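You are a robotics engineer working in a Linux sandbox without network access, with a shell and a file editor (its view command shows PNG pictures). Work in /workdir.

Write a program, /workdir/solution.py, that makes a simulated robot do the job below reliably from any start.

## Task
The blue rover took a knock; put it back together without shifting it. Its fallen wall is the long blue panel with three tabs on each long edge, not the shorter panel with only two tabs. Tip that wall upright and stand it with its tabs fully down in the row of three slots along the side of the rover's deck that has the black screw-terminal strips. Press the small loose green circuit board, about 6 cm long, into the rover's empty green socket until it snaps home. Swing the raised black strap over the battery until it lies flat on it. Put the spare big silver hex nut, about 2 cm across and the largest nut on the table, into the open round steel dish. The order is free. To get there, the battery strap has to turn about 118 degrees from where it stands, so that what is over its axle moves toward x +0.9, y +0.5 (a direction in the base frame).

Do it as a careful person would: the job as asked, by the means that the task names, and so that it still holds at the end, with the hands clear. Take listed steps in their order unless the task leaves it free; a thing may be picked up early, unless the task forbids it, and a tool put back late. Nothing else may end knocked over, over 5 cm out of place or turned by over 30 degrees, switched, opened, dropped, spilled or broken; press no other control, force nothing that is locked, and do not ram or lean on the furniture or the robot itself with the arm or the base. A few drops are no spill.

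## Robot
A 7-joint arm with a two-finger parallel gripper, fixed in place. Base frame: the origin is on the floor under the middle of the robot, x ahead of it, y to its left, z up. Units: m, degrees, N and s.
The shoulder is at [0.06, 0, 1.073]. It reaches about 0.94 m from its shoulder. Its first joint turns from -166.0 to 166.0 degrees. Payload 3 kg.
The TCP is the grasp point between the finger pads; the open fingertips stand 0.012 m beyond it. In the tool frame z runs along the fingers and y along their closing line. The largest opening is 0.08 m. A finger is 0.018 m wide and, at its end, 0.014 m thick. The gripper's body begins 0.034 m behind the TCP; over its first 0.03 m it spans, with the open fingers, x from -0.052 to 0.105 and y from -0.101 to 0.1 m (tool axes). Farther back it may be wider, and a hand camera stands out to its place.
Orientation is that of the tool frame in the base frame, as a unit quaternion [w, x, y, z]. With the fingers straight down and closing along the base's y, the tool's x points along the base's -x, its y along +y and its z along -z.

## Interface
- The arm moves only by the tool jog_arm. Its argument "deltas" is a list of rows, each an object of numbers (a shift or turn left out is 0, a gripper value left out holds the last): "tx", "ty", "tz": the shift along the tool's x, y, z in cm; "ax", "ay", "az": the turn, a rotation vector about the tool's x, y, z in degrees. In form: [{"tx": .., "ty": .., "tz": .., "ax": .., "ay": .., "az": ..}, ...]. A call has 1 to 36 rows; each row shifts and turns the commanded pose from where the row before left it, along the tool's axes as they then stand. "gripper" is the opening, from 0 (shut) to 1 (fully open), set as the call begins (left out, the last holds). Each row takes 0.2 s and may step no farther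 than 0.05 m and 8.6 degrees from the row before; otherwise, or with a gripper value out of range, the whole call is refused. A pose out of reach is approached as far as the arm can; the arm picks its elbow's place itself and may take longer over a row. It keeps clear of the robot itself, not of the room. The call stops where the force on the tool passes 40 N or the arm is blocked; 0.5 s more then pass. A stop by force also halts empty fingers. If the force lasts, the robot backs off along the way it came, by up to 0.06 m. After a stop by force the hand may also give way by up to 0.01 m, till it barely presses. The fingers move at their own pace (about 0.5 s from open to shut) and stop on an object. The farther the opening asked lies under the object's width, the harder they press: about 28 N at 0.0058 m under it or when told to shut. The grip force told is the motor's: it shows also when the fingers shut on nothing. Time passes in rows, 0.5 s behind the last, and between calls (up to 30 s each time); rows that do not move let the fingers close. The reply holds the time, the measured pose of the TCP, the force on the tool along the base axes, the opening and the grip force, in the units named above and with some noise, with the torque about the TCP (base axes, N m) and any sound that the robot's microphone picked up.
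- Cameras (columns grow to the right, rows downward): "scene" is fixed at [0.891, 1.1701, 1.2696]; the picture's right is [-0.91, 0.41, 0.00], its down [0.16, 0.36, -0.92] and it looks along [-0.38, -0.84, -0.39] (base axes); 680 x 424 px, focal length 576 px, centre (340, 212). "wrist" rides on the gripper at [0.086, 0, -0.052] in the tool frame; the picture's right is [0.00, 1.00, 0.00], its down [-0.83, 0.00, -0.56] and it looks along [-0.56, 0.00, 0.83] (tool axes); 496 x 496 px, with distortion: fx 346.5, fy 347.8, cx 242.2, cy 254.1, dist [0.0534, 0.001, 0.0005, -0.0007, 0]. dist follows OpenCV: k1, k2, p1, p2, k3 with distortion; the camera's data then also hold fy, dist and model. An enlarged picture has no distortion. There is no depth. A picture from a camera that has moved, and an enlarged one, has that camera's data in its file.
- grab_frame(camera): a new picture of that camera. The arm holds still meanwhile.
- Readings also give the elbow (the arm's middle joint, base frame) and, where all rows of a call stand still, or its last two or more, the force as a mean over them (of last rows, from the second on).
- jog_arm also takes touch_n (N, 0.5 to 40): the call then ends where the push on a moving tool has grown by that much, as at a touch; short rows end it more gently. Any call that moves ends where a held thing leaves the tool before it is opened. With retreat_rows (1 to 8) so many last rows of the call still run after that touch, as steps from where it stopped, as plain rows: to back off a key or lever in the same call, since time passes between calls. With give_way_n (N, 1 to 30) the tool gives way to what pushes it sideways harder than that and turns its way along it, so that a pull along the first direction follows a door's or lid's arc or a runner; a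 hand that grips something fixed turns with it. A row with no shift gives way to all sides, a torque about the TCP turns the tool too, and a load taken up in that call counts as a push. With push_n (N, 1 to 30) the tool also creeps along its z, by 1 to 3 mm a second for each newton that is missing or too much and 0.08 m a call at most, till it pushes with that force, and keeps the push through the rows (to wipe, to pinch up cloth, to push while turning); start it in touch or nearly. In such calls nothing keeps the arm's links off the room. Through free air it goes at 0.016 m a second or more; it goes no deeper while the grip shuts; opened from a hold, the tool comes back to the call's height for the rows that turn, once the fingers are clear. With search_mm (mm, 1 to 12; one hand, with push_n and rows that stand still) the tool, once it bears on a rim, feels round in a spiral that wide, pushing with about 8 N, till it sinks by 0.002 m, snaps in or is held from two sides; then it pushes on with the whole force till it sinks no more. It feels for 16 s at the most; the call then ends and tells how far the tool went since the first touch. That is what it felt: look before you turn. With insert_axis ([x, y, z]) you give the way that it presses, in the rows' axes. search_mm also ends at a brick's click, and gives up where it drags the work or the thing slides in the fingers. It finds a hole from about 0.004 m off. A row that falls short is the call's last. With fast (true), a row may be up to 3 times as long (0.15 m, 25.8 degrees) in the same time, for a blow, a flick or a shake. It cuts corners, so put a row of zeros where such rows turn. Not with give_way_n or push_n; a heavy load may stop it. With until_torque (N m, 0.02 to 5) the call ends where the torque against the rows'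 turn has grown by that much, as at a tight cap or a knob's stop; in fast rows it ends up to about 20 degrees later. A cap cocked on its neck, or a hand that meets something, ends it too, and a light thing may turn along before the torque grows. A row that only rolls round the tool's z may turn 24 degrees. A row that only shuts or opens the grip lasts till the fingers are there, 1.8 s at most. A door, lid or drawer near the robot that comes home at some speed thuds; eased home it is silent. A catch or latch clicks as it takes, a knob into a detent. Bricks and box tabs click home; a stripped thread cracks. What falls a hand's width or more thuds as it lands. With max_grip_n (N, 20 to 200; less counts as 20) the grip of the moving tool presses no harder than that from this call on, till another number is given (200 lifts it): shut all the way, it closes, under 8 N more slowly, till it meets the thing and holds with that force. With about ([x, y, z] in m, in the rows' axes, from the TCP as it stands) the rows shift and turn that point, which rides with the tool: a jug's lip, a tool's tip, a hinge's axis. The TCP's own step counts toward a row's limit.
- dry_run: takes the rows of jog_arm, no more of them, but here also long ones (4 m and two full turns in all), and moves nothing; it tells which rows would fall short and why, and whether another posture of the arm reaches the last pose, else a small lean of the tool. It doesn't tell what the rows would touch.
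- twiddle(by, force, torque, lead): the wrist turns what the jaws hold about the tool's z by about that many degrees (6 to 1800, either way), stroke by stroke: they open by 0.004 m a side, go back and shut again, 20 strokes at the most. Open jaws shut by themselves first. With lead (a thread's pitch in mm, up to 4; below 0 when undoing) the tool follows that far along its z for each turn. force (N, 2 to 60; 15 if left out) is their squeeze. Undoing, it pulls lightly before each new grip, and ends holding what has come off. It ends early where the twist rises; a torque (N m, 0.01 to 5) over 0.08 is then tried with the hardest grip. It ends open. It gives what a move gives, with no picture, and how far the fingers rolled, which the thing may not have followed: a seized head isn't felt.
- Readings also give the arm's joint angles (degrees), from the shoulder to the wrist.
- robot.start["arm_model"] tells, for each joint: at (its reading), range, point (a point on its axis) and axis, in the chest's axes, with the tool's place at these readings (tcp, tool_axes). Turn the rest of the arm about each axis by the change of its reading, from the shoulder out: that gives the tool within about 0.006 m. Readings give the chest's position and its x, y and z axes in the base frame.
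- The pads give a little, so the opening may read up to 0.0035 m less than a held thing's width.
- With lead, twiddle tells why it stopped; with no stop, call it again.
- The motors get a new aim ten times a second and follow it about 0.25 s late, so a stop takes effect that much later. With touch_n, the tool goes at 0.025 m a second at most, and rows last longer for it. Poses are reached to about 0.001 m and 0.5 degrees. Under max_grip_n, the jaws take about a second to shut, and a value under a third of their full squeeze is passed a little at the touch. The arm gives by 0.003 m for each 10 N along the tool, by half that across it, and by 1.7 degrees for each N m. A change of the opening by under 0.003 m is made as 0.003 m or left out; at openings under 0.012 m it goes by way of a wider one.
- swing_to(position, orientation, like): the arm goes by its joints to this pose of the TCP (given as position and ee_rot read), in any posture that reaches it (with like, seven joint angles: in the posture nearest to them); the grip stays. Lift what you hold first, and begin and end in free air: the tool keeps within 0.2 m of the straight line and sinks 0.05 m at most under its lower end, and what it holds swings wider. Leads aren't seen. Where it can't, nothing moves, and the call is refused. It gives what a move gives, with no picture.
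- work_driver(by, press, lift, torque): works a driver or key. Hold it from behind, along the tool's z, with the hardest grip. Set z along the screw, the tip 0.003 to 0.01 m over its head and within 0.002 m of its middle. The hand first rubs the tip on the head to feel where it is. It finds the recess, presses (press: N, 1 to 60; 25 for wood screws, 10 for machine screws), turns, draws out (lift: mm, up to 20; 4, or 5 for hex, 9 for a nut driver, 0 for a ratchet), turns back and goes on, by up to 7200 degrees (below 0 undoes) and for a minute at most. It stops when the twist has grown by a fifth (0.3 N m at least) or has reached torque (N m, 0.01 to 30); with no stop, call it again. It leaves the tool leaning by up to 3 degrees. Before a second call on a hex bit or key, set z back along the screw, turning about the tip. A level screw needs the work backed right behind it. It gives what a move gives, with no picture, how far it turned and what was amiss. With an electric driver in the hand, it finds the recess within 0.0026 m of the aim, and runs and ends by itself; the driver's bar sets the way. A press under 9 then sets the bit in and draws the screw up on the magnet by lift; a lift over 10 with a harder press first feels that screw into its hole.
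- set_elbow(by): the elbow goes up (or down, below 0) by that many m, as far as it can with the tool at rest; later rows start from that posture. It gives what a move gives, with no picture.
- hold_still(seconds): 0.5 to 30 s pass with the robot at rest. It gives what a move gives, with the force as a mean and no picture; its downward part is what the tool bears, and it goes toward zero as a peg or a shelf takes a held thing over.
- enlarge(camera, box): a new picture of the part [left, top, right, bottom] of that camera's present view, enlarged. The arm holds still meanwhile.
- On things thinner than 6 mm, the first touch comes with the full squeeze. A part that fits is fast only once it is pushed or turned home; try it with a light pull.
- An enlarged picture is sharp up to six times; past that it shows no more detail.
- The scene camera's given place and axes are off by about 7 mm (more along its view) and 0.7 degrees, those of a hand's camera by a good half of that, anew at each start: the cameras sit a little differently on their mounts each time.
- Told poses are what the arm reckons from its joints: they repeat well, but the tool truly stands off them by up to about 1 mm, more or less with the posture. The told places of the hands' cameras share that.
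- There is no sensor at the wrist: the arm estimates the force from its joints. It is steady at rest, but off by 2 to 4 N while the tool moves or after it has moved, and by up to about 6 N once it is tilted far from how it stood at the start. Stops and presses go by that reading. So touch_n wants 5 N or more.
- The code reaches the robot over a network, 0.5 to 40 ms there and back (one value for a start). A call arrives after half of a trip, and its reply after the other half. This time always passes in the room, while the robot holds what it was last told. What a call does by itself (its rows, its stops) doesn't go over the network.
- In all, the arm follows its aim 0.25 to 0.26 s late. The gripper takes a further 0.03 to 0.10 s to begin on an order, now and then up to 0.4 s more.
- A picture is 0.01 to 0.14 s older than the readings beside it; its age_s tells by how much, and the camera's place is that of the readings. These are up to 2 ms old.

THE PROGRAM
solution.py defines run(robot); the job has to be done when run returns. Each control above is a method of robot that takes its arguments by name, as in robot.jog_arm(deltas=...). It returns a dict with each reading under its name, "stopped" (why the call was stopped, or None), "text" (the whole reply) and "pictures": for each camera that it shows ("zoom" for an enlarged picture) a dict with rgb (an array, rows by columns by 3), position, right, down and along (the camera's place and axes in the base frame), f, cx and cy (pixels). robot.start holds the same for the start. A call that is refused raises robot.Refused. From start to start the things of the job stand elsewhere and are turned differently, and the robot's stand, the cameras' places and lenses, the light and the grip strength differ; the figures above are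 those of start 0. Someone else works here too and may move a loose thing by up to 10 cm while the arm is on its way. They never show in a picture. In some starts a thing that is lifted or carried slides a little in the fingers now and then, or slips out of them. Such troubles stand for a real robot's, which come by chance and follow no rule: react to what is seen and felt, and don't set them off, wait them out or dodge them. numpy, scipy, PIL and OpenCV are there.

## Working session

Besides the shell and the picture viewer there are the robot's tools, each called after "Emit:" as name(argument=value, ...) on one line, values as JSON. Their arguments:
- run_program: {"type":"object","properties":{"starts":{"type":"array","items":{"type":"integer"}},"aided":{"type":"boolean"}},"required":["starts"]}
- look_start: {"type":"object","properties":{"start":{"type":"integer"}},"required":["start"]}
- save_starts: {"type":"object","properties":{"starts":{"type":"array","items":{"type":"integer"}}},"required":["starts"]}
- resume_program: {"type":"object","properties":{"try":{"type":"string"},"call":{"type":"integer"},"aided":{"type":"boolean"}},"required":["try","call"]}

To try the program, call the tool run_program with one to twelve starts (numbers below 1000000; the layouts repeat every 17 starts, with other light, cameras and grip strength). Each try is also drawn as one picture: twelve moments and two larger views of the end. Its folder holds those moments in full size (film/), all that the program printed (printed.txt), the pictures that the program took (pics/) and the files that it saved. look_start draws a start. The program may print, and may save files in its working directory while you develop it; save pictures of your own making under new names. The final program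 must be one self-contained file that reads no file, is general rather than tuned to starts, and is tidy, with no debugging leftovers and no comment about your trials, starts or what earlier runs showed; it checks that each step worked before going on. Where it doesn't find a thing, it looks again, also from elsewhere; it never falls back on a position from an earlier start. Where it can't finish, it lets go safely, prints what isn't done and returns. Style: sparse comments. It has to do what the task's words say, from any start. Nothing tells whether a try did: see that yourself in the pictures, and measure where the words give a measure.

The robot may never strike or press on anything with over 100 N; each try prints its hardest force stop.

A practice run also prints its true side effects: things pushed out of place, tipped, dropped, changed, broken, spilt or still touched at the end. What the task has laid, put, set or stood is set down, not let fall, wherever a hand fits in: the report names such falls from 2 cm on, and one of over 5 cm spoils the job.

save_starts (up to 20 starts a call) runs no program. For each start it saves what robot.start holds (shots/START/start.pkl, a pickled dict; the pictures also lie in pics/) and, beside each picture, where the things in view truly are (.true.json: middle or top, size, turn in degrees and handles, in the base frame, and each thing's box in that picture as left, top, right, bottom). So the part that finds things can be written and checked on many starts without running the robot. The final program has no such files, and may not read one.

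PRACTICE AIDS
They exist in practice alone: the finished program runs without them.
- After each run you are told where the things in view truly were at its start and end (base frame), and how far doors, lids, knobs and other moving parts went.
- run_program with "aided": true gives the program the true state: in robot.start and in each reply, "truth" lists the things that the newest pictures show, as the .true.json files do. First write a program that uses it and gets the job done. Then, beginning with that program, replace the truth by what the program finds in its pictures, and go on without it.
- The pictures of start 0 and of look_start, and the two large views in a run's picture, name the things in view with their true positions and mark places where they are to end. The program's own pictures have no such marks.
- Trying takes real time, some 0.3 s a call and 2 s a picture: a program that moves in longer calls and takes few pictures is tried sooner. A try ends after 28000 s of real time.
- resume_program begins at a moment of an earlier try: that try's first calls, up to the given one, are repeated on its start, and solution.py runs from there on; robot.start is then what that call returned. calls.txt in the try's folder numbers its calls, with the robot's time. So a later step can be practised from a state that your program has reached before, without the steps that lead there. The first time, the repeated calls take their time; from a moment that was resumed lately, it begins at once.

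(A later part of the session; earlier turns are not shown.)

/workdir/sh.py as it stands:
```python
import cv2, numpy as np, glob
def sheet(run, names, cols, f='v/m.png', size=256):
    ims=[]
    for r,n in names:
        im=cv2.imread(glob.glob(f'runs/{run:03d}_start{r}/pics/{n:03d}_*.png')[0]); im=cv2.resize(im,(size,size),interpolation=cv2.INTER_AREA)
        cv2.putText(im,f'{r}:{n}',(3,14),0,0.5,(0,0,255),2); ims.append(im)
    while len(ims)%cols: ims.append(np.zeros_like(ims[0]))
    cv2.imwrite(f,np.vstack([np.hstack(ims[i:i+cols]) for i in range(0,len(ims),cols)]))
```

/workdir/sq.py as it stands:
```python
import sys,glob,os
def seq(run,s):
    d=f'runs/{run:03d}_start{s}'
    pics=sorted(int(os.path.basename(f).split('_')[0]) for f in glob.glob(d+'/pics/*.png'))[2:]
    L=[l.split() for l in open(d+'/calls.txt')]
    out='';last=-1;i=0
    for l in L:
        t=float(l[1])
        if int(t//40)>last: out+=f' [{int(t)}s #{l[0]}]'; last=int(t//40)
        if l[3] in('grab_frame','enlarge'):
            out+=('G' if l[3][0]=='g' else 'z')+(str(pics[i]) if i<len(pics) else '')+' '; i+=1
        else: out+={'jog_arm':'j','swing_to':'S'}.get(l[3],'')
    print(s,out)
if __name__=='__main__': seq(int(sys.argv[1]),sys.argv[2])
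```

```bash
cd /workdir; cat solution.py | sed -n 700,1306p
```

```text
        middle = whole.project([target])[0].clip(half, whole.size - half)
        corners = [int(c) for c in (*middle - half, *middle + half)]
        return View(self.robot.enlarge(camera='wrist', box=corners)['pictures']['zoom'], camera, self.gap)


# ---------------------------------------------------------------- the job

TRIES, HAND_ROOM = 8, 147
SPIRAL = np.array([0.14 * angle * np.array([np.cos(angle), np.sin(angle)]) for angle in 3.5 * np.arange(40) ** 0.5])

Grasp = namedtuple('Grasp', 'tool width gap onward', defaults=[()])


class Job:
    def __init__(self, robot):
        self.arm, self.rover, self.bench = Arm(robot), None, BENCH_HEIGHT
        self.wall = Part('wall', WALL, guess_wall, 150, (12, 8, 4, 2, 1), 0.8, 0.7)
        self.board = Part('board', BOARD, guess_board, 38, (4, 2.5, 1.5, 0.7), 0.35, 0.6)
        self.nut = Part('nut', NUT, guess_nut, 20, (2.5, 1.5, 1, 0.6), 0.4, 0.75)
        self.dish = Part('dish', dish_edges, guess_dish, 60, (4, 3, 2, 1), 1.2, 0.5)
        self.load = self.held = self.put_down = None
        self.board_print = self.wall_home = None
        self.strap_pressed = self.board_snapped = self.board_pressed = False

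    def see_to(self, is_done, step):
        """Repeats the step till it is seen to be done; returns what is amiss if it never is."""
        amiss = 'it did not hold'
        for attempt in range(TRIES + 1):
            try:
                if is_done():
                    return None
                if attempt < TRIES:
                    step()
            except (Trouble, self.arm.robot.Refused) as trouble:
                amiss = str(trouble)
                self.recover()
        return amiss

    def recover(self):
        """Sets down what is still in the fingers and lifts the hand clear."""
        arm = self.arm
        with suppress(Trouble, arm.robot.Refused):
            if self.put_down:
                arm.grip(0)
            if self.put_down and arm.gap > 1:
                far = apart(arm.aim.p, self.put_down.p) > 20
                arm.move(*route(arm.aim, self.put_down + 25 * UP, self.rover.p[2] + 110 if far else 0), step=15)
                arm.feel_to(self.put_down, 6, 20)
        with suppress(Trouble, arm.robot.Refused):
            self.let_go()

    # ---- finding things

    def look_down(self, spot, height):
        """Puts the camera straight over the spot, or as near to that as the arm reaches."""
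        now = hand_angles(self.arm.aim)[0]
        for lean in (CAMERA_LEAN, 50):
            for yaw in sorted(azimuth(spot) + np.array([-90, 90, 135, 170]), key=lambda y: abs(y - now)):
                pose = self.arm.looking_at(spot, height, yaw, lean)
                if self.arm.reaches(pose):
                    self.arm.travel(pose, gripper=1.0)
                    return True
        return False

    def spots_about(self, middle, spacing, height):
        """Places ahead of the robot and in its reach, to the left of middle first."""
        centre = level((*middle[:2], height), azimuth(middle))
        around = [centre.nudged(rz=angle)((spacing, 0, 0)) for angle in (110, 70, -110, -70, 0)]
        return [spot for spot in around if 380 < apart(spot, SHOULDER) < 850]

    def find_rover(self):
        arm, height = self.arm, BENCH_HEIGHT + DECK_HEIGHT
        picture = arm.robot.grab_frame(camera='scene')['pictures']['scene']
        ahead = np.array([600, 0, height])
        patches = find_patches(View(picture, told_place(picture)), ahead, 700, BLUE, DECK_SIZE, 0.1)
        spots = [patch.p for patch in patches if 300 < apart(patch.p, SHOULDER) < 850]
        spots += [ahead] + self.spots_about(ahead, 330, height)
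        arm.move(arm.aim + 0.4 * (spots[0] - arm.aim.p) * [1, 1, 0])
        for spot in spots:
            for _ in range(2):
                if not self.look_down(spot, 380):
                    break
                view = arm.look()
                patches = find_patches(view, spot, 280, BLUE, DECK_SIZE, 0.15, 1)
                if not patches:
                    break
                guesses = [patches[0].nudged(rz=yaw).nudged(*-DECK_MIDDLE) for yaw in range(0, 360, 90)]
                score, rover = best_fit([view], rover_edges, guesses, (14, 10, 6, 4, 2, 1), 1, (20, 20, 8, 0, 0, 5))
                if score > 0.7 and apart(rover(DECK_MIDDLE), spot) < 100:
                    return self.calibrate(rover, view)
                spot = patches[0].p
        raise Trouble('the rover was not found')

    def calibrate(self, rover, view):
        """Views of the deck from all sides give both the rover's pose and the camera's true mount."""
        arm, middle = self.arm, rover(DECK_MIDDLE)
        ways = np.array([(-80, 0, 270), (0, 0, 270), (90, 34, 260), (120, 0, 270), (170, 34, 340)])
        views = [view, *arm.look_around(middle, ways + (azimuth(middle), 0, 0))]
        rover, correction = fit(views, rover_edges, rover, (20, 20, 8, 0, 0, 5),
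                                (24, 18, 14, 11, 8, 6, 4, 3, 2, 1.5, 1), (4, 4, 8, 0.6, 0.6, 0.6))
        if agreement(views, rover_edges, rover, 1) < 0.7:
            raise Trouble('the views of the rover disagree')
        arm.mount, arm.hub = arm.mount @ correction, middle
        self.rover, self.bench = rover, rover.p[2] - DECK_HEIGHT

    def measure_rover(self, over, *targets):
        """The rover as it shows from the posture of work, in which the arm's own errors cancel."""
        arm = self.arm
        poses = (hand(self.rover(over), self.rover.yaw + yaw) for yaw in (-90, 90))
        pose = next(filter(arm.reaches, poses), None)
        if pose is None:
            raise Trouble('the rover is out of reach')
        arm.travel(pose, gripper=1.0)
        views = [arm.look()] + [arm.look(self.rover(target), 50) for target in targets]
        score, rover = best_fit(views, rover_edges, [self.rover], (5, 3, 2, 1, 0.7), 0.6, (3, 3, 1, 0, 0, 0.5))
        if score < 0.6:
            self.find_rover()
            raise Trouble('the rover was not where it had been')
        return rover

    def seek(self, part, spot, half):
        """Looks for the part on the bench about the spot, from where the camera is."""
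        for guesses in part.guess(self.arm.look(), np.array([*spot[:2], self.bench]), half):
            if self.off_deck(guesses[0].p) > 0 and part.confirm([self.arm.look(guesses[0].p, part.radius)], guesses):
                return True
        return False

    def locate(self, part):
        known = [other.pose.p for other in (part, self.dish, self.nut) if other.pose]
        for spot in known[:2] + self.spots_about(self.rover(DECK_MIDDLE), 350, self.bench):
            spot = np.array([*spot[:2], self.bench])
            if self.look_down(spot, 390) and self.seek(part, spot, 280):
                return
        raise Trouble(f'the {part.name} was not found')

    def check_place(self, part):
        if not part.confirm([self.arm.look(part.pose.p, part.radius)], [part.pose]):
            raise Trouble(f'the {part.name} has left its place')

    def off_deck(self, points):
        return (abs(self.rover.inverse()(points) - DECK_MIDDLE)[..., :2] - np.divide(DECK_SIZE, 2)).max(-1)

    def way_out(self, points, distance):
        """The shortest shift that brings the points that far off the deck."""
        axes = self.rover.R.T[:2]
        shifts = (length * sign * axis for length in range(0, 700, 5) for sign in (1, -1) for axis in axes)
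        return next(shift for shift in shifts if (self.off_deck(points + shift) > distance).all())

    # ---- handling things

    def floor(self, points):
        """How high the bench, the rover or the dish may reach under each point."""
        fittings = np.where(self.rover.inverse()(points)[:, 0] > 12, 32, 8)
        heights = np.where(self.off_deck(points) < 28, DECK_HEIGHT + fittings, 3)
        if self.dish.pose:
            heights = np.maximum(heights, (apart(points, self.dish.pose.p) < DISH_RADIUS + 20) * (DISH_HEIGHT + 5))
        return self.bench + heights

    def clear(self, tool):
        body = tool(HAND_POINTS)
        return (body[:, 2] > self.floor(body)).all()

    def approach(self, part, grasps, distance):
        """Stops that far short of a workable grasp, another one after each miss; returns it in the part's axes."""
        arm = self.arm
        workable = (g for g in grasps if all(map(self.clear, [g.tool, *g.onward[-1:]]))
                    and arm.reaches(g.tool.nudged(z=-distance), g.tool, *g.onward))
        workable = list(islice(workable, part.misses + 1))
        if not workable:
            raise Trouble(f'there is no way to the {part.name}')
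        tool, part.width, gap, _ = workable[part.misses % len(workable)]
        arm.travel(tool.nudged(z=-distance), gripper=gap / FULL_GAP)
        return part.pose.inverse() @ tool

    def take(self, part, grasp, beyond=0, **options):
        """Shuts the fingers on the part, the grasp given in its axes."""
        arm, tool = self.arm, part.pose @ grasp
        part.misses += 1
        if not arm.feel_to(tool, beyond, down=tool.R[:, 2]):
            raise Trouble(f'something is in the way at the {part.name}')
        arm.grip(0, **options)
        held = arm.pose.inverse() @ part.pose
        self.load, self.held, self.put_down = part, held + (0, grasp.inverse().p[1] - held.p[1], 0), arm.pose
        part.pose = arm.pose @ self.held
        self.check_hold()
        part.misses = 0

    def check_hold(self):
        if not np.min(self.load.width) - 3.5 < self.arm.gap < np.max(self.load.width) + 2.5:
            raise Trouble(f'the {self.load.name} is not in the fingers')

    def carry(self, *way):
        self.arm.move(*way, step=14)
        self.load.pose = self.arm.pose @ self.held
        self.check_hold()

    def lift_gently(self, put_down):
        """A load that is caught on the rover is left there; a free one has that place to be put down."""
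        self.put_down = None
        self.arm.move(self.arm.aim + 8 * UP, step=2, touch_n=8)
        self.put_down = put_down

    def let_go(self, rise=40):
        if self.load:
            self.load.pose = self.arm.pose @ self.held
        self.load = self.put_down = None
        self.arm.grip(min(self.arm.gap + 7, FULL_GAP))
        self.arm.move(self.arm.aim + UP * np.clip(CRUISE - self.arm.aim.p[2], 0, rise), step=10)

    # ---- the strap

    def strap_is_flat(self):
        if not (self.strap_pressed and self.look_down(self.rover(STRAP_AXLE + (25, 0, 0)), 230)):
            return False
        view = self.arm.look()
        green = [tint(view.sample(view.project(self.rover(STRAP_AXLE + lattice(range(12, 44, 3), ys, [3])))[None]),
                      GREEN).mean() for ys in (range(-6, 7, 3), range(-45, -25, 3))]
        return green[0] < 0.3 * green[1]

    def shut_strap(self):
        arm = self.arm
        for yaw in (0, 180):
            way = [hand(self.rover(STRAP_AXLE + (x, 0, z + FINGERTIP)), self.rover.yaw + yaw)
                   for x, z in ((-50, 90), (-48, 34), (5, 34), (25, 28), (30, 12), (30, 3))]
            if arm.reaches(*way):
                break
        arm.travel(way[0], gripper=0.0)
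        arm.move(way[1], step=10, touch_n=12)
        arm.move(*way[2:5], step=5, touch_n=12)
        if not arm.feel_to(way[5], 5):
            raise Trouble('the strap does not go down')
        arm.press(8)
        self.strap_pressed = True
        arm.move(way[5] + 70 * UP, step=15)

    # ---- the nut

    def nut_is_in_dish(self):
        self.locate(self.dish)
        floor = self.dish.pose.p + DISH_FLOOR * UP
        view = self.arm.look(floor, 40)
        return any(apart(guesses[0].p, floor) < 32 and self.nut.confirm([view], guesses)
                   for guesses in guess_nut(view, floor, 35))

    def stow_nut(self):
        arm, nut, dish = self.arm, self.nut, self.dish
        self.locate(nut)
        spot = np.array([*nut.pose.p[:2], self.bench + 1.7])
        tools = [hand(spot, nut.pose.yaw + turn, lean).nudged(z=-FINGERTIP - 0.15 * abs(lean))
                 for lean in (0, -15) for turn in range(30, 360, 60)]

        def awkwardness(tool):
            crowding = max(0, DISH_RADIUS + 12 - apart(tool([(0, 24, 0), (0, -24, 0)]), dish.pose.p).min())
            return 20 * crowding + abs(hand_angles(tool) - (azimuth(spot) + 20, 0)) @ (1, 20)

        grasp = self.approach(nut, [Grasp(tool, NUT_FLATS, 28) for tool in sorted(tools, key=awkwardness)], 45)
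        self.check_place(nut)
        self.take(nut, grasp)
        spot = dish.pose.p + UP * (DISH_FLOOR + 1)
        yaws = hand_angles(arm.aim)[0], azimuth(spot)
        drops = (hand(spot, yaw, lean).nudged(z=-FINGERTIP) for yaw, lean in zip(yaws, (0, -15)))
        drop = next((drop for drop in drops if arm.reaches(drop + 12 * (drop.p - SHOULDER) / 800)), None)
        if drop is None:
            raise Trouble('the dish is out of reach')
        self.carry(*route(arm.aim, drop + 30 * UP, drop.p[2] + 30))
        drop = dish.pose.inverse() @ drop
        self.check_place(dish)
        if not arm.feel_to(dish.pose @ drop, 5, 4):
            raise Trouble('something is in the way in the dish')
        self.let_go()

    # ---- the board

    def trace_board(self):
        """Finds the board by its print near where it was last; false if it does not show there."""
        arm, board = self.arm, self.board
        height = self.rover(SEAT.p)[2] if self.off_deck(board.pose.p) < 20 else self.bench
        spot = np.array([*board.pose.p[:2], height])
        # Glare or a steep tilt may hide the print from some sides.
        ways = [(azimuth(spot) + yaw, lean, self.rover.p[2] + 265 - height)
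                for yaw, lean in ((-90, 34), (-90, 8), (-90, 52), (0, 0), (90, 34), (90, 0), (150, 10))]
        for _ in arm.look_around(spot, ways):
            for shift in sorted(lattice((-60, 0, 60), (-60, 0, 60), [0]), key=np.linalg.norm):
                pose = self.board_print.find([arm.look(spot + shift, 50)], height)
                if pose and self.bench - 15 < pose.p[2] < self.rover.p[2] + 55:
                    board.pose = self.board_print.find(arm.look_around(pose.p, ways, 40), pose.p[2]) or pose
                    return True
        return False

    def find_board(self):
        """Its print tells which face is up; on the bench its outline tells its place more closely."""
        board = self.board
        if self.board_print and self.trace_board():
            if board.pose.p[2] < self.bench + 4:
                spot = np.array([*board.pose.p[:2], self.bench + BOARD.half])
                board.confirm([self.arm.look(spot, board.radius)], [level(spot, board.pose.yaw)])
            return
        self.locate(board)
        if not self.board_print:
            self.board_print = Print(board.view, board.pose, 1.2, (25, 9.5))
            board.yard = level(board.pose.p + self.way_out([board.pose.p], HAND_ROOM), self.rover.yaw)
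        elif not self.board_print.find([board.view], self.bench):
            board.pose = board.pose.nudged(rx=180)
< truncated lines 304-319 >
...lays it in its yard."""
        arm, board = self.arm, self.board
        xs = np.array([0, 12, 21, -12]) * np.copysign(1, board.pose.R[2, 0])
        grasps = self.grasps_by_shield(90, 270) if board.pose.R[2, 2] > 0.85 else []
        grasp = self.approach(board, grasps + self.grasps_across_board((4, BOARD_WIDTH), xs), 45)
        self.take(board, grasp, 3 + abs(board.pose.R[2, 1]) * BOARD_WIDTH / 2, give_way_n=5)
        hang = max(FINGERTIP, arm.pose.p[2] - board.pose(BOARD.points)[:, 2].min())
        place = hand(board.yard.p + hang * UP, board.yard.yaw)
        self.lift_gently(place)
        self.carry(*route(arm.aim, place + 15 * UP, self.floor(board.pose(BOARD.points)).max() + hang + 18))
        arm.feel_to(place, 8, 15)
        self.let_go()

    def drag_board(self):
        """Slides it out from beside the deck under the shut fingertips."""
        arm, board = self.arm, self.board
        yaw = bearing(-self.way_out([board.pose.p], HAND_ROOM))
        tools = [hand(board.pose((x, 0, 0)) + 3 * UP, yaw, lean).nudged(x=0.3 * lean, z=0.15 * lean - FINGERTIP)
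                 for x in (0, 20, -20) for lean in (0, -20)]
        tool = board.pose @ self.approach(board, [Grasp(tool, 0, 0) for tool in tools], 40)
        if not arm.feel_to(tool, 6, 6):
            board.misses += 1
            raise Trouble('something is in the way at the board')
        shift = (board.yard.p - board.pose.p) * [1, 1, 0]
        arm.press(8)
        arm.move(hand(arm.pose.p + shift, yaw) + (arm.aim.p - arm.pose.p), step=4, push_n=8)
        board.pose += shift
        arm.move(arm.aim + 40 * UP, step=10)

    def flip_board(self):
        """Takes it by one end, swings the other through under the fingers and lays it over on that."""
        arm, board = self.arm, self.board
        spot = level((*board.pose.p[:2], self.bench), board.yard.yaw)
        tool, foot = spot @ hand((-19, 0, 0), 0, -16).nudged(z=-FINGERTIP - 2.4), board.yard.nudged(rz=180)
        arc = [foot.nudged(ry=angle) @ hand((0, 0, 43), 0, 82 - 1.7 * angle).nudged(z=-FINGERTIP)
               for angle in range(6, 80, 8)]
        way = [*route(tool, foot @ hand((0, 0, 70), 0), foot.p[2] + 70), arc[0] + 20 * UP]
        self.take(board, self.approach(board, [Grasp(tool, BOARD_WIDTH, 31, way + arc)], 45))
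        self.put_down = None
        self.carry(*way)
        arm.move(*arc, step=4)
        self.let_go()

    def lay_board(self, seat):
        """Takes it from the bench, or from where it lies askew on the socket, and lays it on its seat."""
        arm, board = self.arm, self.board
        if board.pose.p[2] < self.bench + 4:
            grasp = self.approach(board, self.grasps_across_board(BOARD_WIDTH), 55)
            self.check_place(board)
        else:
            grasp = self.approach(board, self.grasps_by_shield(0, 180), 55)
            if arm.feel_to(board.pose @ grasp.nudged(z=-8), down=-board.pose.R[:, 2]):
                arm.settle(board.pose @ grasp.nudged(z=-8), 0.5, 0)
        self.take(board, grasp, 3.5)
        place = seat @ self.held.inverse()
        place = hand(place.p, hand_angles(place)[0])
        # Wires arch over one end of the socket.
        height = place.p[2] + (30 if apart(arm.pose.p, place.p) > 12 else 4)
        self.carry(*route(arm.aim + 4 * UP, place + 6 * UP + 3 * seat.R[:, 0], height))
        arm.settle(place + 6 * UP, 0.35, 25)
        self.check_hold()
        arm.feel_to(place, 3)
        self.let_go(25)
        if not (self.trace_board() and self.board_is_on(seat)):
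            raise Trouble('the board lies beside its seat')

    def seat_board(self):
        arm, board = self.arm, self.board
        arm.sounds = ''
        seat = self.measure_rover(SEAT.p + 65 * UP, SEAT.p) @ SEAT
        thumb = hand(seat.p + UP * (FINGERTIP + 2.5), hand_angles(arm.aim)[0])
        self.find_board()
        pose, tools = board.pose, [grasp.tool for grasp in self.grasps_across_board(BOARD_WIDTH)]
        if pose.p[2] < self.bench + 30 and not any(self.clear(tool) and arm.reaches(tool) for tool in tools):
            return self.drag_board()
        if pose.R[2, 2] < 0:
            off = board.yard.inverse() @ pose
            in_yard = abs(off.p[0]) < 25 and abs(off.p[1]) < 5 and abs(off.R[1, 0]) < 0.07
            return self.flip_board() if in_yard else self.fetch_board()
        if pose.p[2] > self.bench + 4 and (apart(pose.p, seat.p) > 20 or pose.tilt > 20 or board.misses > 1):
            return self.fetch_board()
        if self.board_pressed or not self.board_is_on(seat):
            self.board_pressed = False
            self.lay_board(seat)
        arm.travel(thumb + 20 * UP, gripper=0.0)
        arm.settle(thumb + 6 * UP, 0.5, 0)
        self.board_pressed = arm.feel_to(thumb, 4)
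        for force in (10, 14, 18, 22, 26, 30):
            if self.board_pressed and 'snap' not in arm.sounds:
                arm.press(force)
        self.board_snapped = 'snap' in arm.sounds
        arm.move(thumb + 50 * UP, step=10)

    # ---- the wall

    def wall_laid(self, pose):
        """The wall let down onto the bench from this pose: on its tabs if they point downward, else flat."""
        spot = level((*pose.p[:2], self.bench), pose.yaw)
        if pose.R[2, 1] > 0.6:
            return spot.nudged(z=WALL_FOOT, rx=90)
        return spot.nudged(z=SHEET / 2, rx=0 if pose.R[2, 2] > 0 else 180)

    def wall_is_at(self, pose, within):
        return abs(self.wall.pose(WALL.points) - pose(WALL.points)).max() < within

    def trace_wall(self):
        """Finds the wall near where it was last, however it stands or leans; false if it does not show there."""
        pose, ways = self.wall.pose, np.array([(-60, 34, 360), (0, 0, 340), (70, 0, 340), (150, 0, 340)])
        for _ in range(2):
            spot = np.array([*pose.p[:2], self.bench + 60])
            views = list(self.arm.look_around(spot, ways + (azimuth(spot), 0, 0)))
            if len(views) < 2:
                break
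            guesses = [level(spot, pose.yaw).nudged(*shift, rz=turn).nudged(rx=roll)
                       for shift in lattice((-50, 50), (-50, 50), [0]) for turn in (0, 60, -60) for roll in (0, 90)]
            guesses = fit_to_colour(views, WALL.points, BLUE, guesses, self.bench, self.rover(DECK_CORNERS))
            score, pose = best_fit(views, WALL, guesses[:6], (10, 7, 4, 2, 1), 0.8, (8, 8, 8, 3, 3, 3))
            # Edges that lie against the deck's own blue do not show.
            if score > (0.42 if self.off_deck(pose.p) < 20 else 0.6):
                self.wall.pose = pose
                if self.wall_is_at(self.wall_laid(pose), 3):
                    self.wall.pose = self.wall_laid(pose)
                return True
        return False

    def find_wall(self):
        wall = self.wall
        if wall.pose:
            spot = np.array([*wall.pose.p[:2], self.bench])
            if self.look_down(spot, 390) and self.seek(wall, spot, 280) or self.trace_wall():
                return
        self.locate(wall)
        if not wall.yard:
            # The wall is tipped and turned where it was found lying, though well off the rover.
            wall.yard = level(wall.pose.p, bearing(wall.pose.R[:, 1]) - 90)
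            wall.yard += self.way_out([wall.pose.p], 180)

    def wall_in_yard(self):
        pose, yard = self.wall.pose, self.wall.yard
        if self.wall_laid(pose).tilt < 45:
            return yard.nudged(ry=0 if pose.R[2, 2] > 0 else 180)
        turn = 0 if abs(wrap(pose.yaw - yard.yaw)) < 90 else 180
        return self.wall_laid(yard.nudged(y=-WALL_FOOT - SHEET / 2, rz=turn).nudged(rx=90))

    def wall_grasps(self):
        """By its faces if it stands, across it if it lies, else by a middle tab."""
        pose, grasps = self.wall.pose, []
        along, across, normal = pose.R.T
        depth = -4 * normal[2]
        for side in (1, -1):
            if across[2] > 0.8:
                grasps.append(Grasp(pointing(pose((0, 19, 0)), -across, side * normal), SHEET, 36))
            if abs(normal[2]) > 0.8:
                grasps.append(Grasp(pointing(pose((0, 0, depth)), depth * normal, side * across), 72.7, FULL_GAP))
        for lean in (0, 30, -30, -55):
            for x, y, width in MIDDLE_TABS:
                for side in (1, -1):
                    tool = pointing((0, 0, 0), -UP, side * along).nudged(ry=lean)
                    outward = np.sign(y) * 9 * abs(tool.R[:, 0] @ across)
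                    tip = pose((x, y + outward, depth)) + UP * abs(lean * normal[2]) / 7
                    if np.sign(y) * across @ tool.R[:, 2] < 0.15:
                        grasps.append(Grasp(tool + tip, width, 56))
        return [grasp._replace(tool=grasp.tool.nudged(z=-FINGERTIP)) for grasp in grasps]

    def way_to_yard(self, tool):
        """The tool's poses as it draws the wall from under the deck, lifts it over, levels it and turns it."""
        wall, goal, row = self.wall.pose, self.wall_in_yard(), self.rover.R[:, 1]
        grasp, points = wall.inverse() @ tool, wall(WALL.points)
        out = self.way_out(points[points[:, 2] < self.rover.p[2] - 25], 30)
        across = (goal.p - wall.p - out) * [1, 1, 0]
        along = row * (across @ row)
        shifts = [*np.linspace(0, along, 15), *np.linspace(along, across, 15)]
        swept = np.vstack([points + out + shift for shift in shifts])
        lifted = tool + out + UP * max(12, (self.floor(swept) - swept[:, 2]).max() + 18)
        levelled, place = self.wall_laid(wall + out + across) @ grasp + 35 * UP, goal @ grasp
        return [tool + 3 * UP, tool + 3 * UP + out, lifted, lifted + along, lifted + across, levelled,
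                *route(levelled, place + 25 * UP, levelled.p[2]), place]

    def shift_wall(self):
        """Brings the wall back to the yard from where it was put or where it fell."""
        arm, wall = self.arm, self.wall
        grasp = self.approach(wall, (g._replace(onward=self.way_to_yard(g.tool)) for g in self.wall_grasps()), 40)
        if self.wall_is_at(self.wall_laid(wall.pose), 1):
            self.check_place(wall)
        self.take(wall, grasp)
        way, self.put_down = self.way_to_yard(arm.pose), None
        self.carry(*way[:2])
        self.lift_gently(way[-1])
        self.carry(*way[2:-1])
        arm.feel_to(way[-1], 6, 20)
        self.let_go(60)

    def tip_wall(self):
        arm, wall = self.arm, self.wall
        x, _, width = MIDDLE_TABS[0]
        tool = hand(wall.pose((x, 33.4, 0)), bearing(wall.pose.R[:, 1]), 35).nudged(z=-FINGERTIP)
        grasp = self.approach(wall, [Grasp(tool, width, 56)], 50)
        self.check_place(wall)
        self.take(wall, grasp)
        self.put_down, tool = None, wall.pose @ grasp
        hinge = level(wall.pose((0, -WALL_FOOT, 0)) - UP * SHEET / 2, bearing(wall.pose.R[:, 1]) - 90)
        swings = [hinge.nudged(rx=angle) @ hinge.inverse() for angle in range(0, 91, 6)]
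        upright = swings[-1] @ wall.pose
        self.carry(*[swing @ tool + 3 * UP for swing in swings])
        arm.feel_to(swings[-1] @ tool, 5)
        self.load, wall.pose = None, upright
        arm.grip(58)
        arm.move(arm.aim.nudged(z=-20) + 30 * UP, arm.aim.nudged(z=-20) + 80 * UP, step=15)

    def check_seat_in_hand(self, pattern):
        match = cv2.matchTemplate(self.arm.load_pattern(), pattern[4:-4, 40:-40], cv2.TM_CCOEFF_NORMED)
        if abs(match.max(0).argmax() - 40) > 5:
            raise Trouble('the wall has slid in the fingers')

    def slot_wall(self):
        arm, wall = self.arm, self.wall
        rover = self.measure_rover((0, 15, 75), (0, 55, 0), (0, -25, 0))
        home = rover @ WALL_HOME
        tools = [hand(wall.pose((0, 31.5, 0)), wall.pose.yaw + turn) for turn in (0, 180)]
        change = home @ wall.pose.inverse()
        grasp = self.approach(wall, (Grasp(tool, SHEET, 40) for tool in tools if arm.reaches(change @ tool)), 40)
        self.check_place(wall)
        self.take(wall, grasp)
        pattern = arm.load_pattern()
        seen, _ = fit([arm.look()], WALL, arm.pose @ self.held, (0, 0, 1, 0, 0.3, 0), (1.5, 1, 0.6, 0.4))
        self.held = arm.pose.inverse() @ seen
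        place = home @ self.held.inverse()
        place = hand(place.p, hand_angles(place)[0])
        turned = Pose(arm.aim.p, place.R)
        self.carry(*route(arm.aim, turned + 30 * UP, turned.p[2] + 30))
        self.put_down = turned
        self.check_seat_in_hand(pattern)
        lead = rover.R[:, 1] * ((turned.p - place.p) @ rover.R[:, 1])
        # It passes over the deck by more than it can slide down in the fingers, lest it drag the rover.
        over = place + (SHEET + 26) * UP
        for stop in (over + lead, over):
            self.carry(stop)
            self.check_seat_in_hand(pattern)
        arm.settle(place + (SHEET + 3) * UP, 0.3, 85)
        self.check_hold()
        if not arm.feel_to(place + SHEET * UP, 4):
            raise Trouble('something is in the way over the slots')
        for step in np.diff(SPIRAL, axis=0):
            if arm.pose.p[2] < place.p[2] + SHEET - 2.5:
                break
            arm.rub(*step, 5)
        arm.aim = arm.pose
        if not arm.feel_to(place + (arm.pose.p - place.p) * [1, 1, 0], 3, 2):
            raise Trouble('the tabs do not go into the slots')
        arm.press(8)
        self.wall_home = home
        self.let_go(50)

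    def stand_wall(self):
        self.find_wall()
        if not self.wall_is_at(self.wall_in_yard(), 20) or not self.wall_is_at(self.wall_laid(self.wall.pose), 1):
            self.shift_wall()
            self.find_wall()
            if not self.wall_is_at(self.wall_in_yard(), 20):
                raise Trouble('the wall did not stay where it was put')
        if self.wall.pose.tilt < 45:
            self.tip_wall()
        self.slot_wall()

    def wall_is_home(self):
        if not self.wall_home:
            return False
        home, yaw = self.wall_home, self.rover.yaw + 180
        views = list(self.arm.look_around(home.p, ((yaw, 10, 270), (yaw, -10, 270))))
        score, pose = best_fit(views, wall_top_edges, [home], (6, 4, 2, 1), 0.8, (2, 4, 1, 0.5, 0.5, 2))
        return score > 0.6 and abs((home.inverse() @ pose)(WALL.points) - WALL.points).max() < SHEET / 2


def run(robot):
    job = Job(robot)
    amiss = job.see_to(lambda: job.rover, job.find_rover)
    if amiss:
        print('Nothing is done:', amiss)
        return
    steps = {'the strap is not shut': (job.strap_is_flat, job.shut_strap),
             'the nut is not in the dish': (job.nut_is_in_dish, job.stow_nut),
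             'the board is not in its socket': (lambda: job.board_snapped, job.seat_board),
             'the wall is not in its slots': (job.wall_is_home, job.stand_wall)}
    # The second round checks that all still holds.
    for _ in range(2):
        faults = {name: job.see_to(*step) for name, step in steps.items()}
    for name, amiss in faults.items():
        if amiss:
            print(f'Not done, {name}: {amiss}')
```

```bash
cd /workdir; python3 sq.py 057 306; ls runs/057_start310; head -5 runs/057_start310/calls.txt; sed -n 95,135p runs/057_start310/calls.txt | cut -c1-220
```

```text
306  [0s #1]G1 jjG7 jG11 jG16 jG21 jG25 jG30 jj [42s #30]jjjjjG45 jG50 z51 z52 jjG58 z59 jz64  [80s #54]jjjG71 z72 z73 jG77 z78 jz83 jjjz91 j [120s #78]jjjG100 z101 z102 jG106 z107 jG112 z113 jz118 jjjjjjj [160s #109]jG131 z132 jG136 z137 jz142 jz146 jz150 z151 jz157 jjjjjjjj [200s #145]G170 z171 jG175 z176 z177 z178 z179 z180 z181 z182 z183 z184 jG188 z189 z190 z191 z192 z193 z194 z195 z196 z197 jG202 z203 z204 z205 z206 z207 z208 z209 z210 z211 jG215 z216 z217 z218 z219 z220 z221 z222 z223 z224 jG229 z230 z231 z232 z233 z234 z235 z236 z237 z238 jG242 z243 z244 z245 z246 z247 z248 z249 z250 z251 jG255 z256 z257 z258 z259 z260 z261 z262 z263 z264 j [240s #241]G269 z270 jjjjjjjjG284 z285 jG290 z291 z292 z293 z294 z295 z296 z297 z298 z299 jG303 z304 z305 z306 z307 z308 z309 z310 z311 z312 j [280s #286]G316 z317 z318 z319 z320 z321 z322 z323 z324 z325 jG330 z331 z332 z333 z334 z335 z336 z337 z338 z339 jG343 z344 z345 z346 z347 z348 z349 z350 z351 z352 jG356 z357 z358 z359 z360 z361 z362 z363 z364 z365 jG370 z371 z372 z373 z374 z375 z376 z377 z378 z379 jG383 z384 jj [325s #359]jjjjjjG400 z401 jG405 z406 z407 z408 z409 z410 z411 z412 z413 z414 jG418 z419 z420 z421 z422 z423 z424 z425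 z426 z427 jG431 z432 z433 z434 z435 z436 z437 z438 z439 z440 jG445 z446 z447 z448 z449 z450 z451 z452 z453 z454  [360s #422]jG458 z459 z460 z461 z462 z463 z464 z465 z466 z467 jG471 z472 z473 z474 z475 z476 z477 z478 z479 z480 jG484 z485 z486 z487 z488 z489 z490 z491 z492 z493 jG498 z499 jjjjjjj [403s #477]jG515 z516 jG520 z521 z522 z523 z524 z525 z526 z527 z528 z529 jG533 z534 z535 z536 z537 z538 z539 z540 z541 z542 jG547 z548 z549 z550 z551 z552 z553 z554 z555 z556 jG560 z561 z562 z563 z564 z565 z566 z567 z568 z569 jG573 z574 z575 z576 z577 z578 z579 z580 z581 z582 jG586 z587 z588 z589 z590 z591 z592 z593 z594 z595 jG600 z601 z602 z603 z604 z605 z606 z607  [440s #570]z608 z609 jG613 z614 jjjjjjjjG628 z629 jG633 z634 z635 z636 z637 z638 z639 z640 z641 z642 jG646 z647 z648 z649 z650 z651 z652 z653 z654 z655  [481s #618]jG659 z660 z661 z662 z663 z664 z665 z666 z667 z668 jG673 z674 z675 z676 z677 z678 z679 z680 z681 z682 jG686 z687 z688 z689 z690 z691 z692 z693 z694 z695 jG699 z700 z701 z702 z703 z704 z705 z706 z707 z708 jG712 z713 z714 z715 z716 z717 z718 z719 z720 z721 jG725 z726 j [520s #690]jjjjjjG739 z740 jG744 z745 z746 z747 z748 z749 z750 z751 z752 z754 jG758 z759 z760 z761 z762 z763 z764 z765 z766 z767 jG771 z772 z773 z774 z775 z776 z777 z778 z779 z780 j [560s #741]G784 z785 z786 z787 z788 z789 z790 z791 z792 z793 jG797 z798 z799 z800 z801 z802 z803 z804 z805 z806 jG810 z811 z812 z813 z814 z815 z816 z817 z818 z819 jG824 z825 z826 z827 z828 z829 z830 z831 z832 z833 jG837 z838 jjjjj [602s #804]jjjjG854 z855 jG859 z860 jG864 z865 jjG870 jjj [641s #830]jjjjjG882 z883 z884 jG889 jjG893 G894  [681s #850]jG898 jG901 jG904 jjjjjjjjG916 jG920 j [720s #877]G925 jjG930 z931 z932 jG936 z937 jG941 z942 z943 z944 z945 z946 z947 z948 z949 z950 jSG955 z956 z957 z958 z959 z960 z961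 z962 z963 z964 jG968 z969 z970 z971 z972 z973 z974 z975 z976 z977 jG981 z982 z983 z985 z986 z987 z988 z989 z990 z991  [762s #945]jG995 z996 z997 z998 z999 z1000 z1001 z1002 z1003 z1004 jG1008 z1009 z1010 z1011 z1012 z1013 z1014 z1015 z1016 z1017 jG1021 z1022 z1023 z1024 z1025 z1026 z1027 z1028 z1029 z1030 jG1034 z1035 jjj [801s #993]jjjjjjjG1051 z1052 jG1056 z1057 jz1061 jz1065 jz1069 z1070  [842s #1024]jz1075 jjjjjjjjjjjjjG1097 z1098 j [880s #1051]z1102 jz1106 jz1110 jjjjjjjjjjjG1128 j [921s #1080]G1132 
calls.txt
film
film.png
pics
printed.txt
solution.py
1 0.0 s grab_frame
2 1.3 s jog_arm
3 1.3 s dry_run
4 5.0 s jog_arm
5 6.0 s hold_still
95 139.6 s enlarge
96 139.6 s dry_run
97 142.0 s jog_arm
98 143.0 s hold_still
99 143.0 s grab_frame
100 143.1 s enlarge
101 143.2 s dry_run
102 144.5 s jog_arm
103 145.5 s hold_still
104 145.5 s enlarge
105 145.6 s dry_run
106 147.4 s jog_arm
107 148.4 s hold_still
108 148.4 s enlarge
109 148.5 s dry_run
110 151.2 s jog_arm
111 152.2 s hold_still
112 152.3 s enlarge
113 152.3 s enlarge
114 152.4 s dry_run
115 156.9 s jog_arm
116 164.1 s jog_arm
117 165.6 s jog_arm
118 168.1 s jog_arm
119 168.8 s jog_arm
120 170.1 s jog_arm
121 170.2 s dry_run
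122 173.3 s jog_arm
123 174.3 s hold_still
124 174.3 s grab_frame
125 174.4 s enlarge
126 174.4 s dry_run
127 176.8 s jog_arm
128 177.8 s hold_still
129 177.8 s grab_frame
130 177.9 s enlarge
131 178.0 s dry_run
132 178.7 s jog_arm
133 179.7 s hold_still
134 179.8 s enlarge
135 179.8 s dry_run
```

View /workdir/runs/057_start310/film.png

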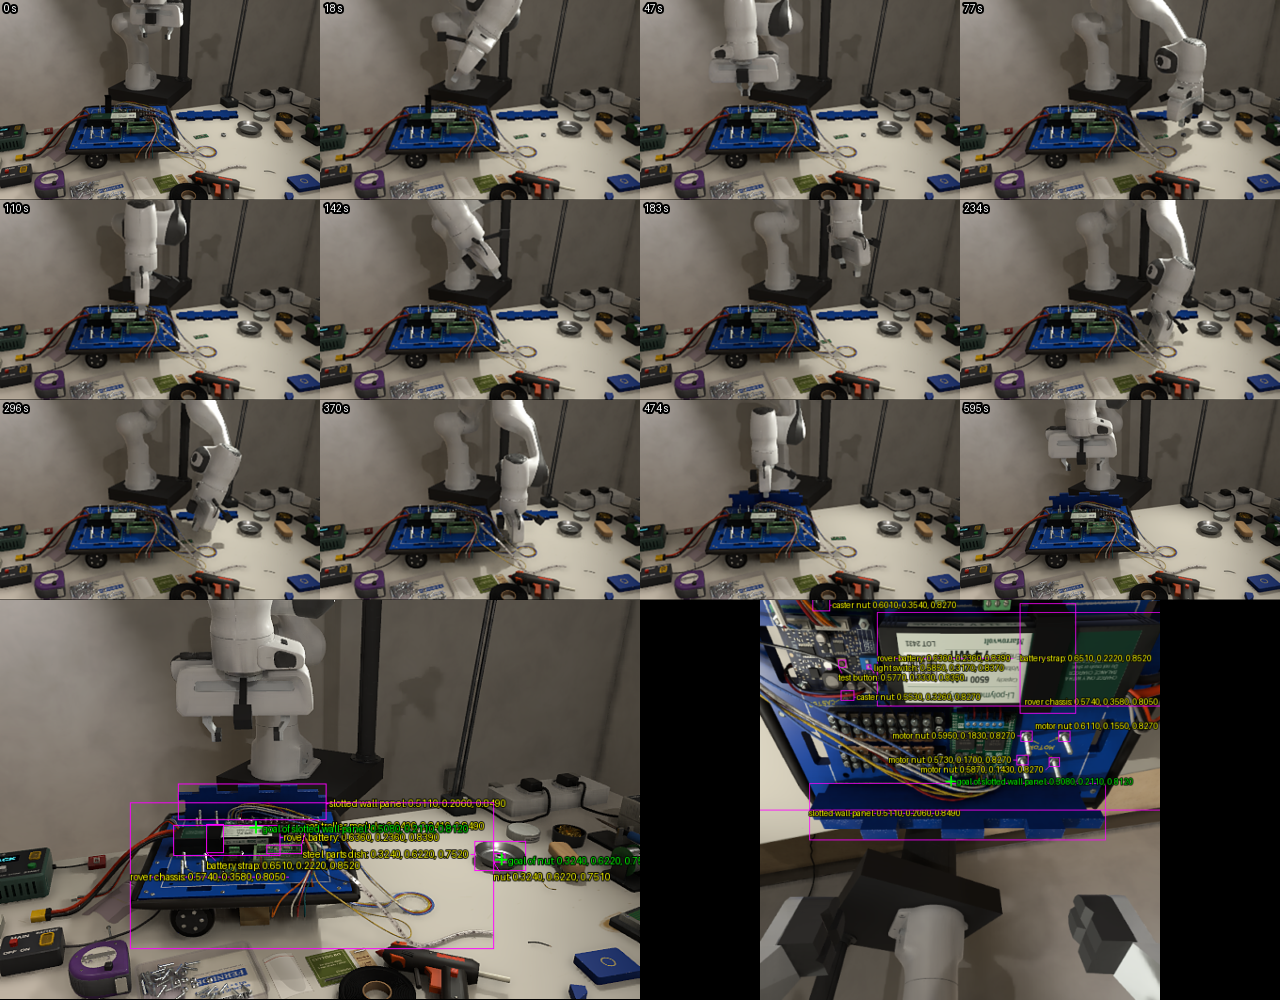

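```bash
cd /workdir; python3 -c "
from sh import sheet
sheet(57,[(310,n) for n in (80,86,92,93,99,112,113,118,119,123,127,132,133,146,147,151,152,156,161,165,179,180,185,212,218,245,277,308,340,346)],6,size=256)"
```

```text
(no output)
```

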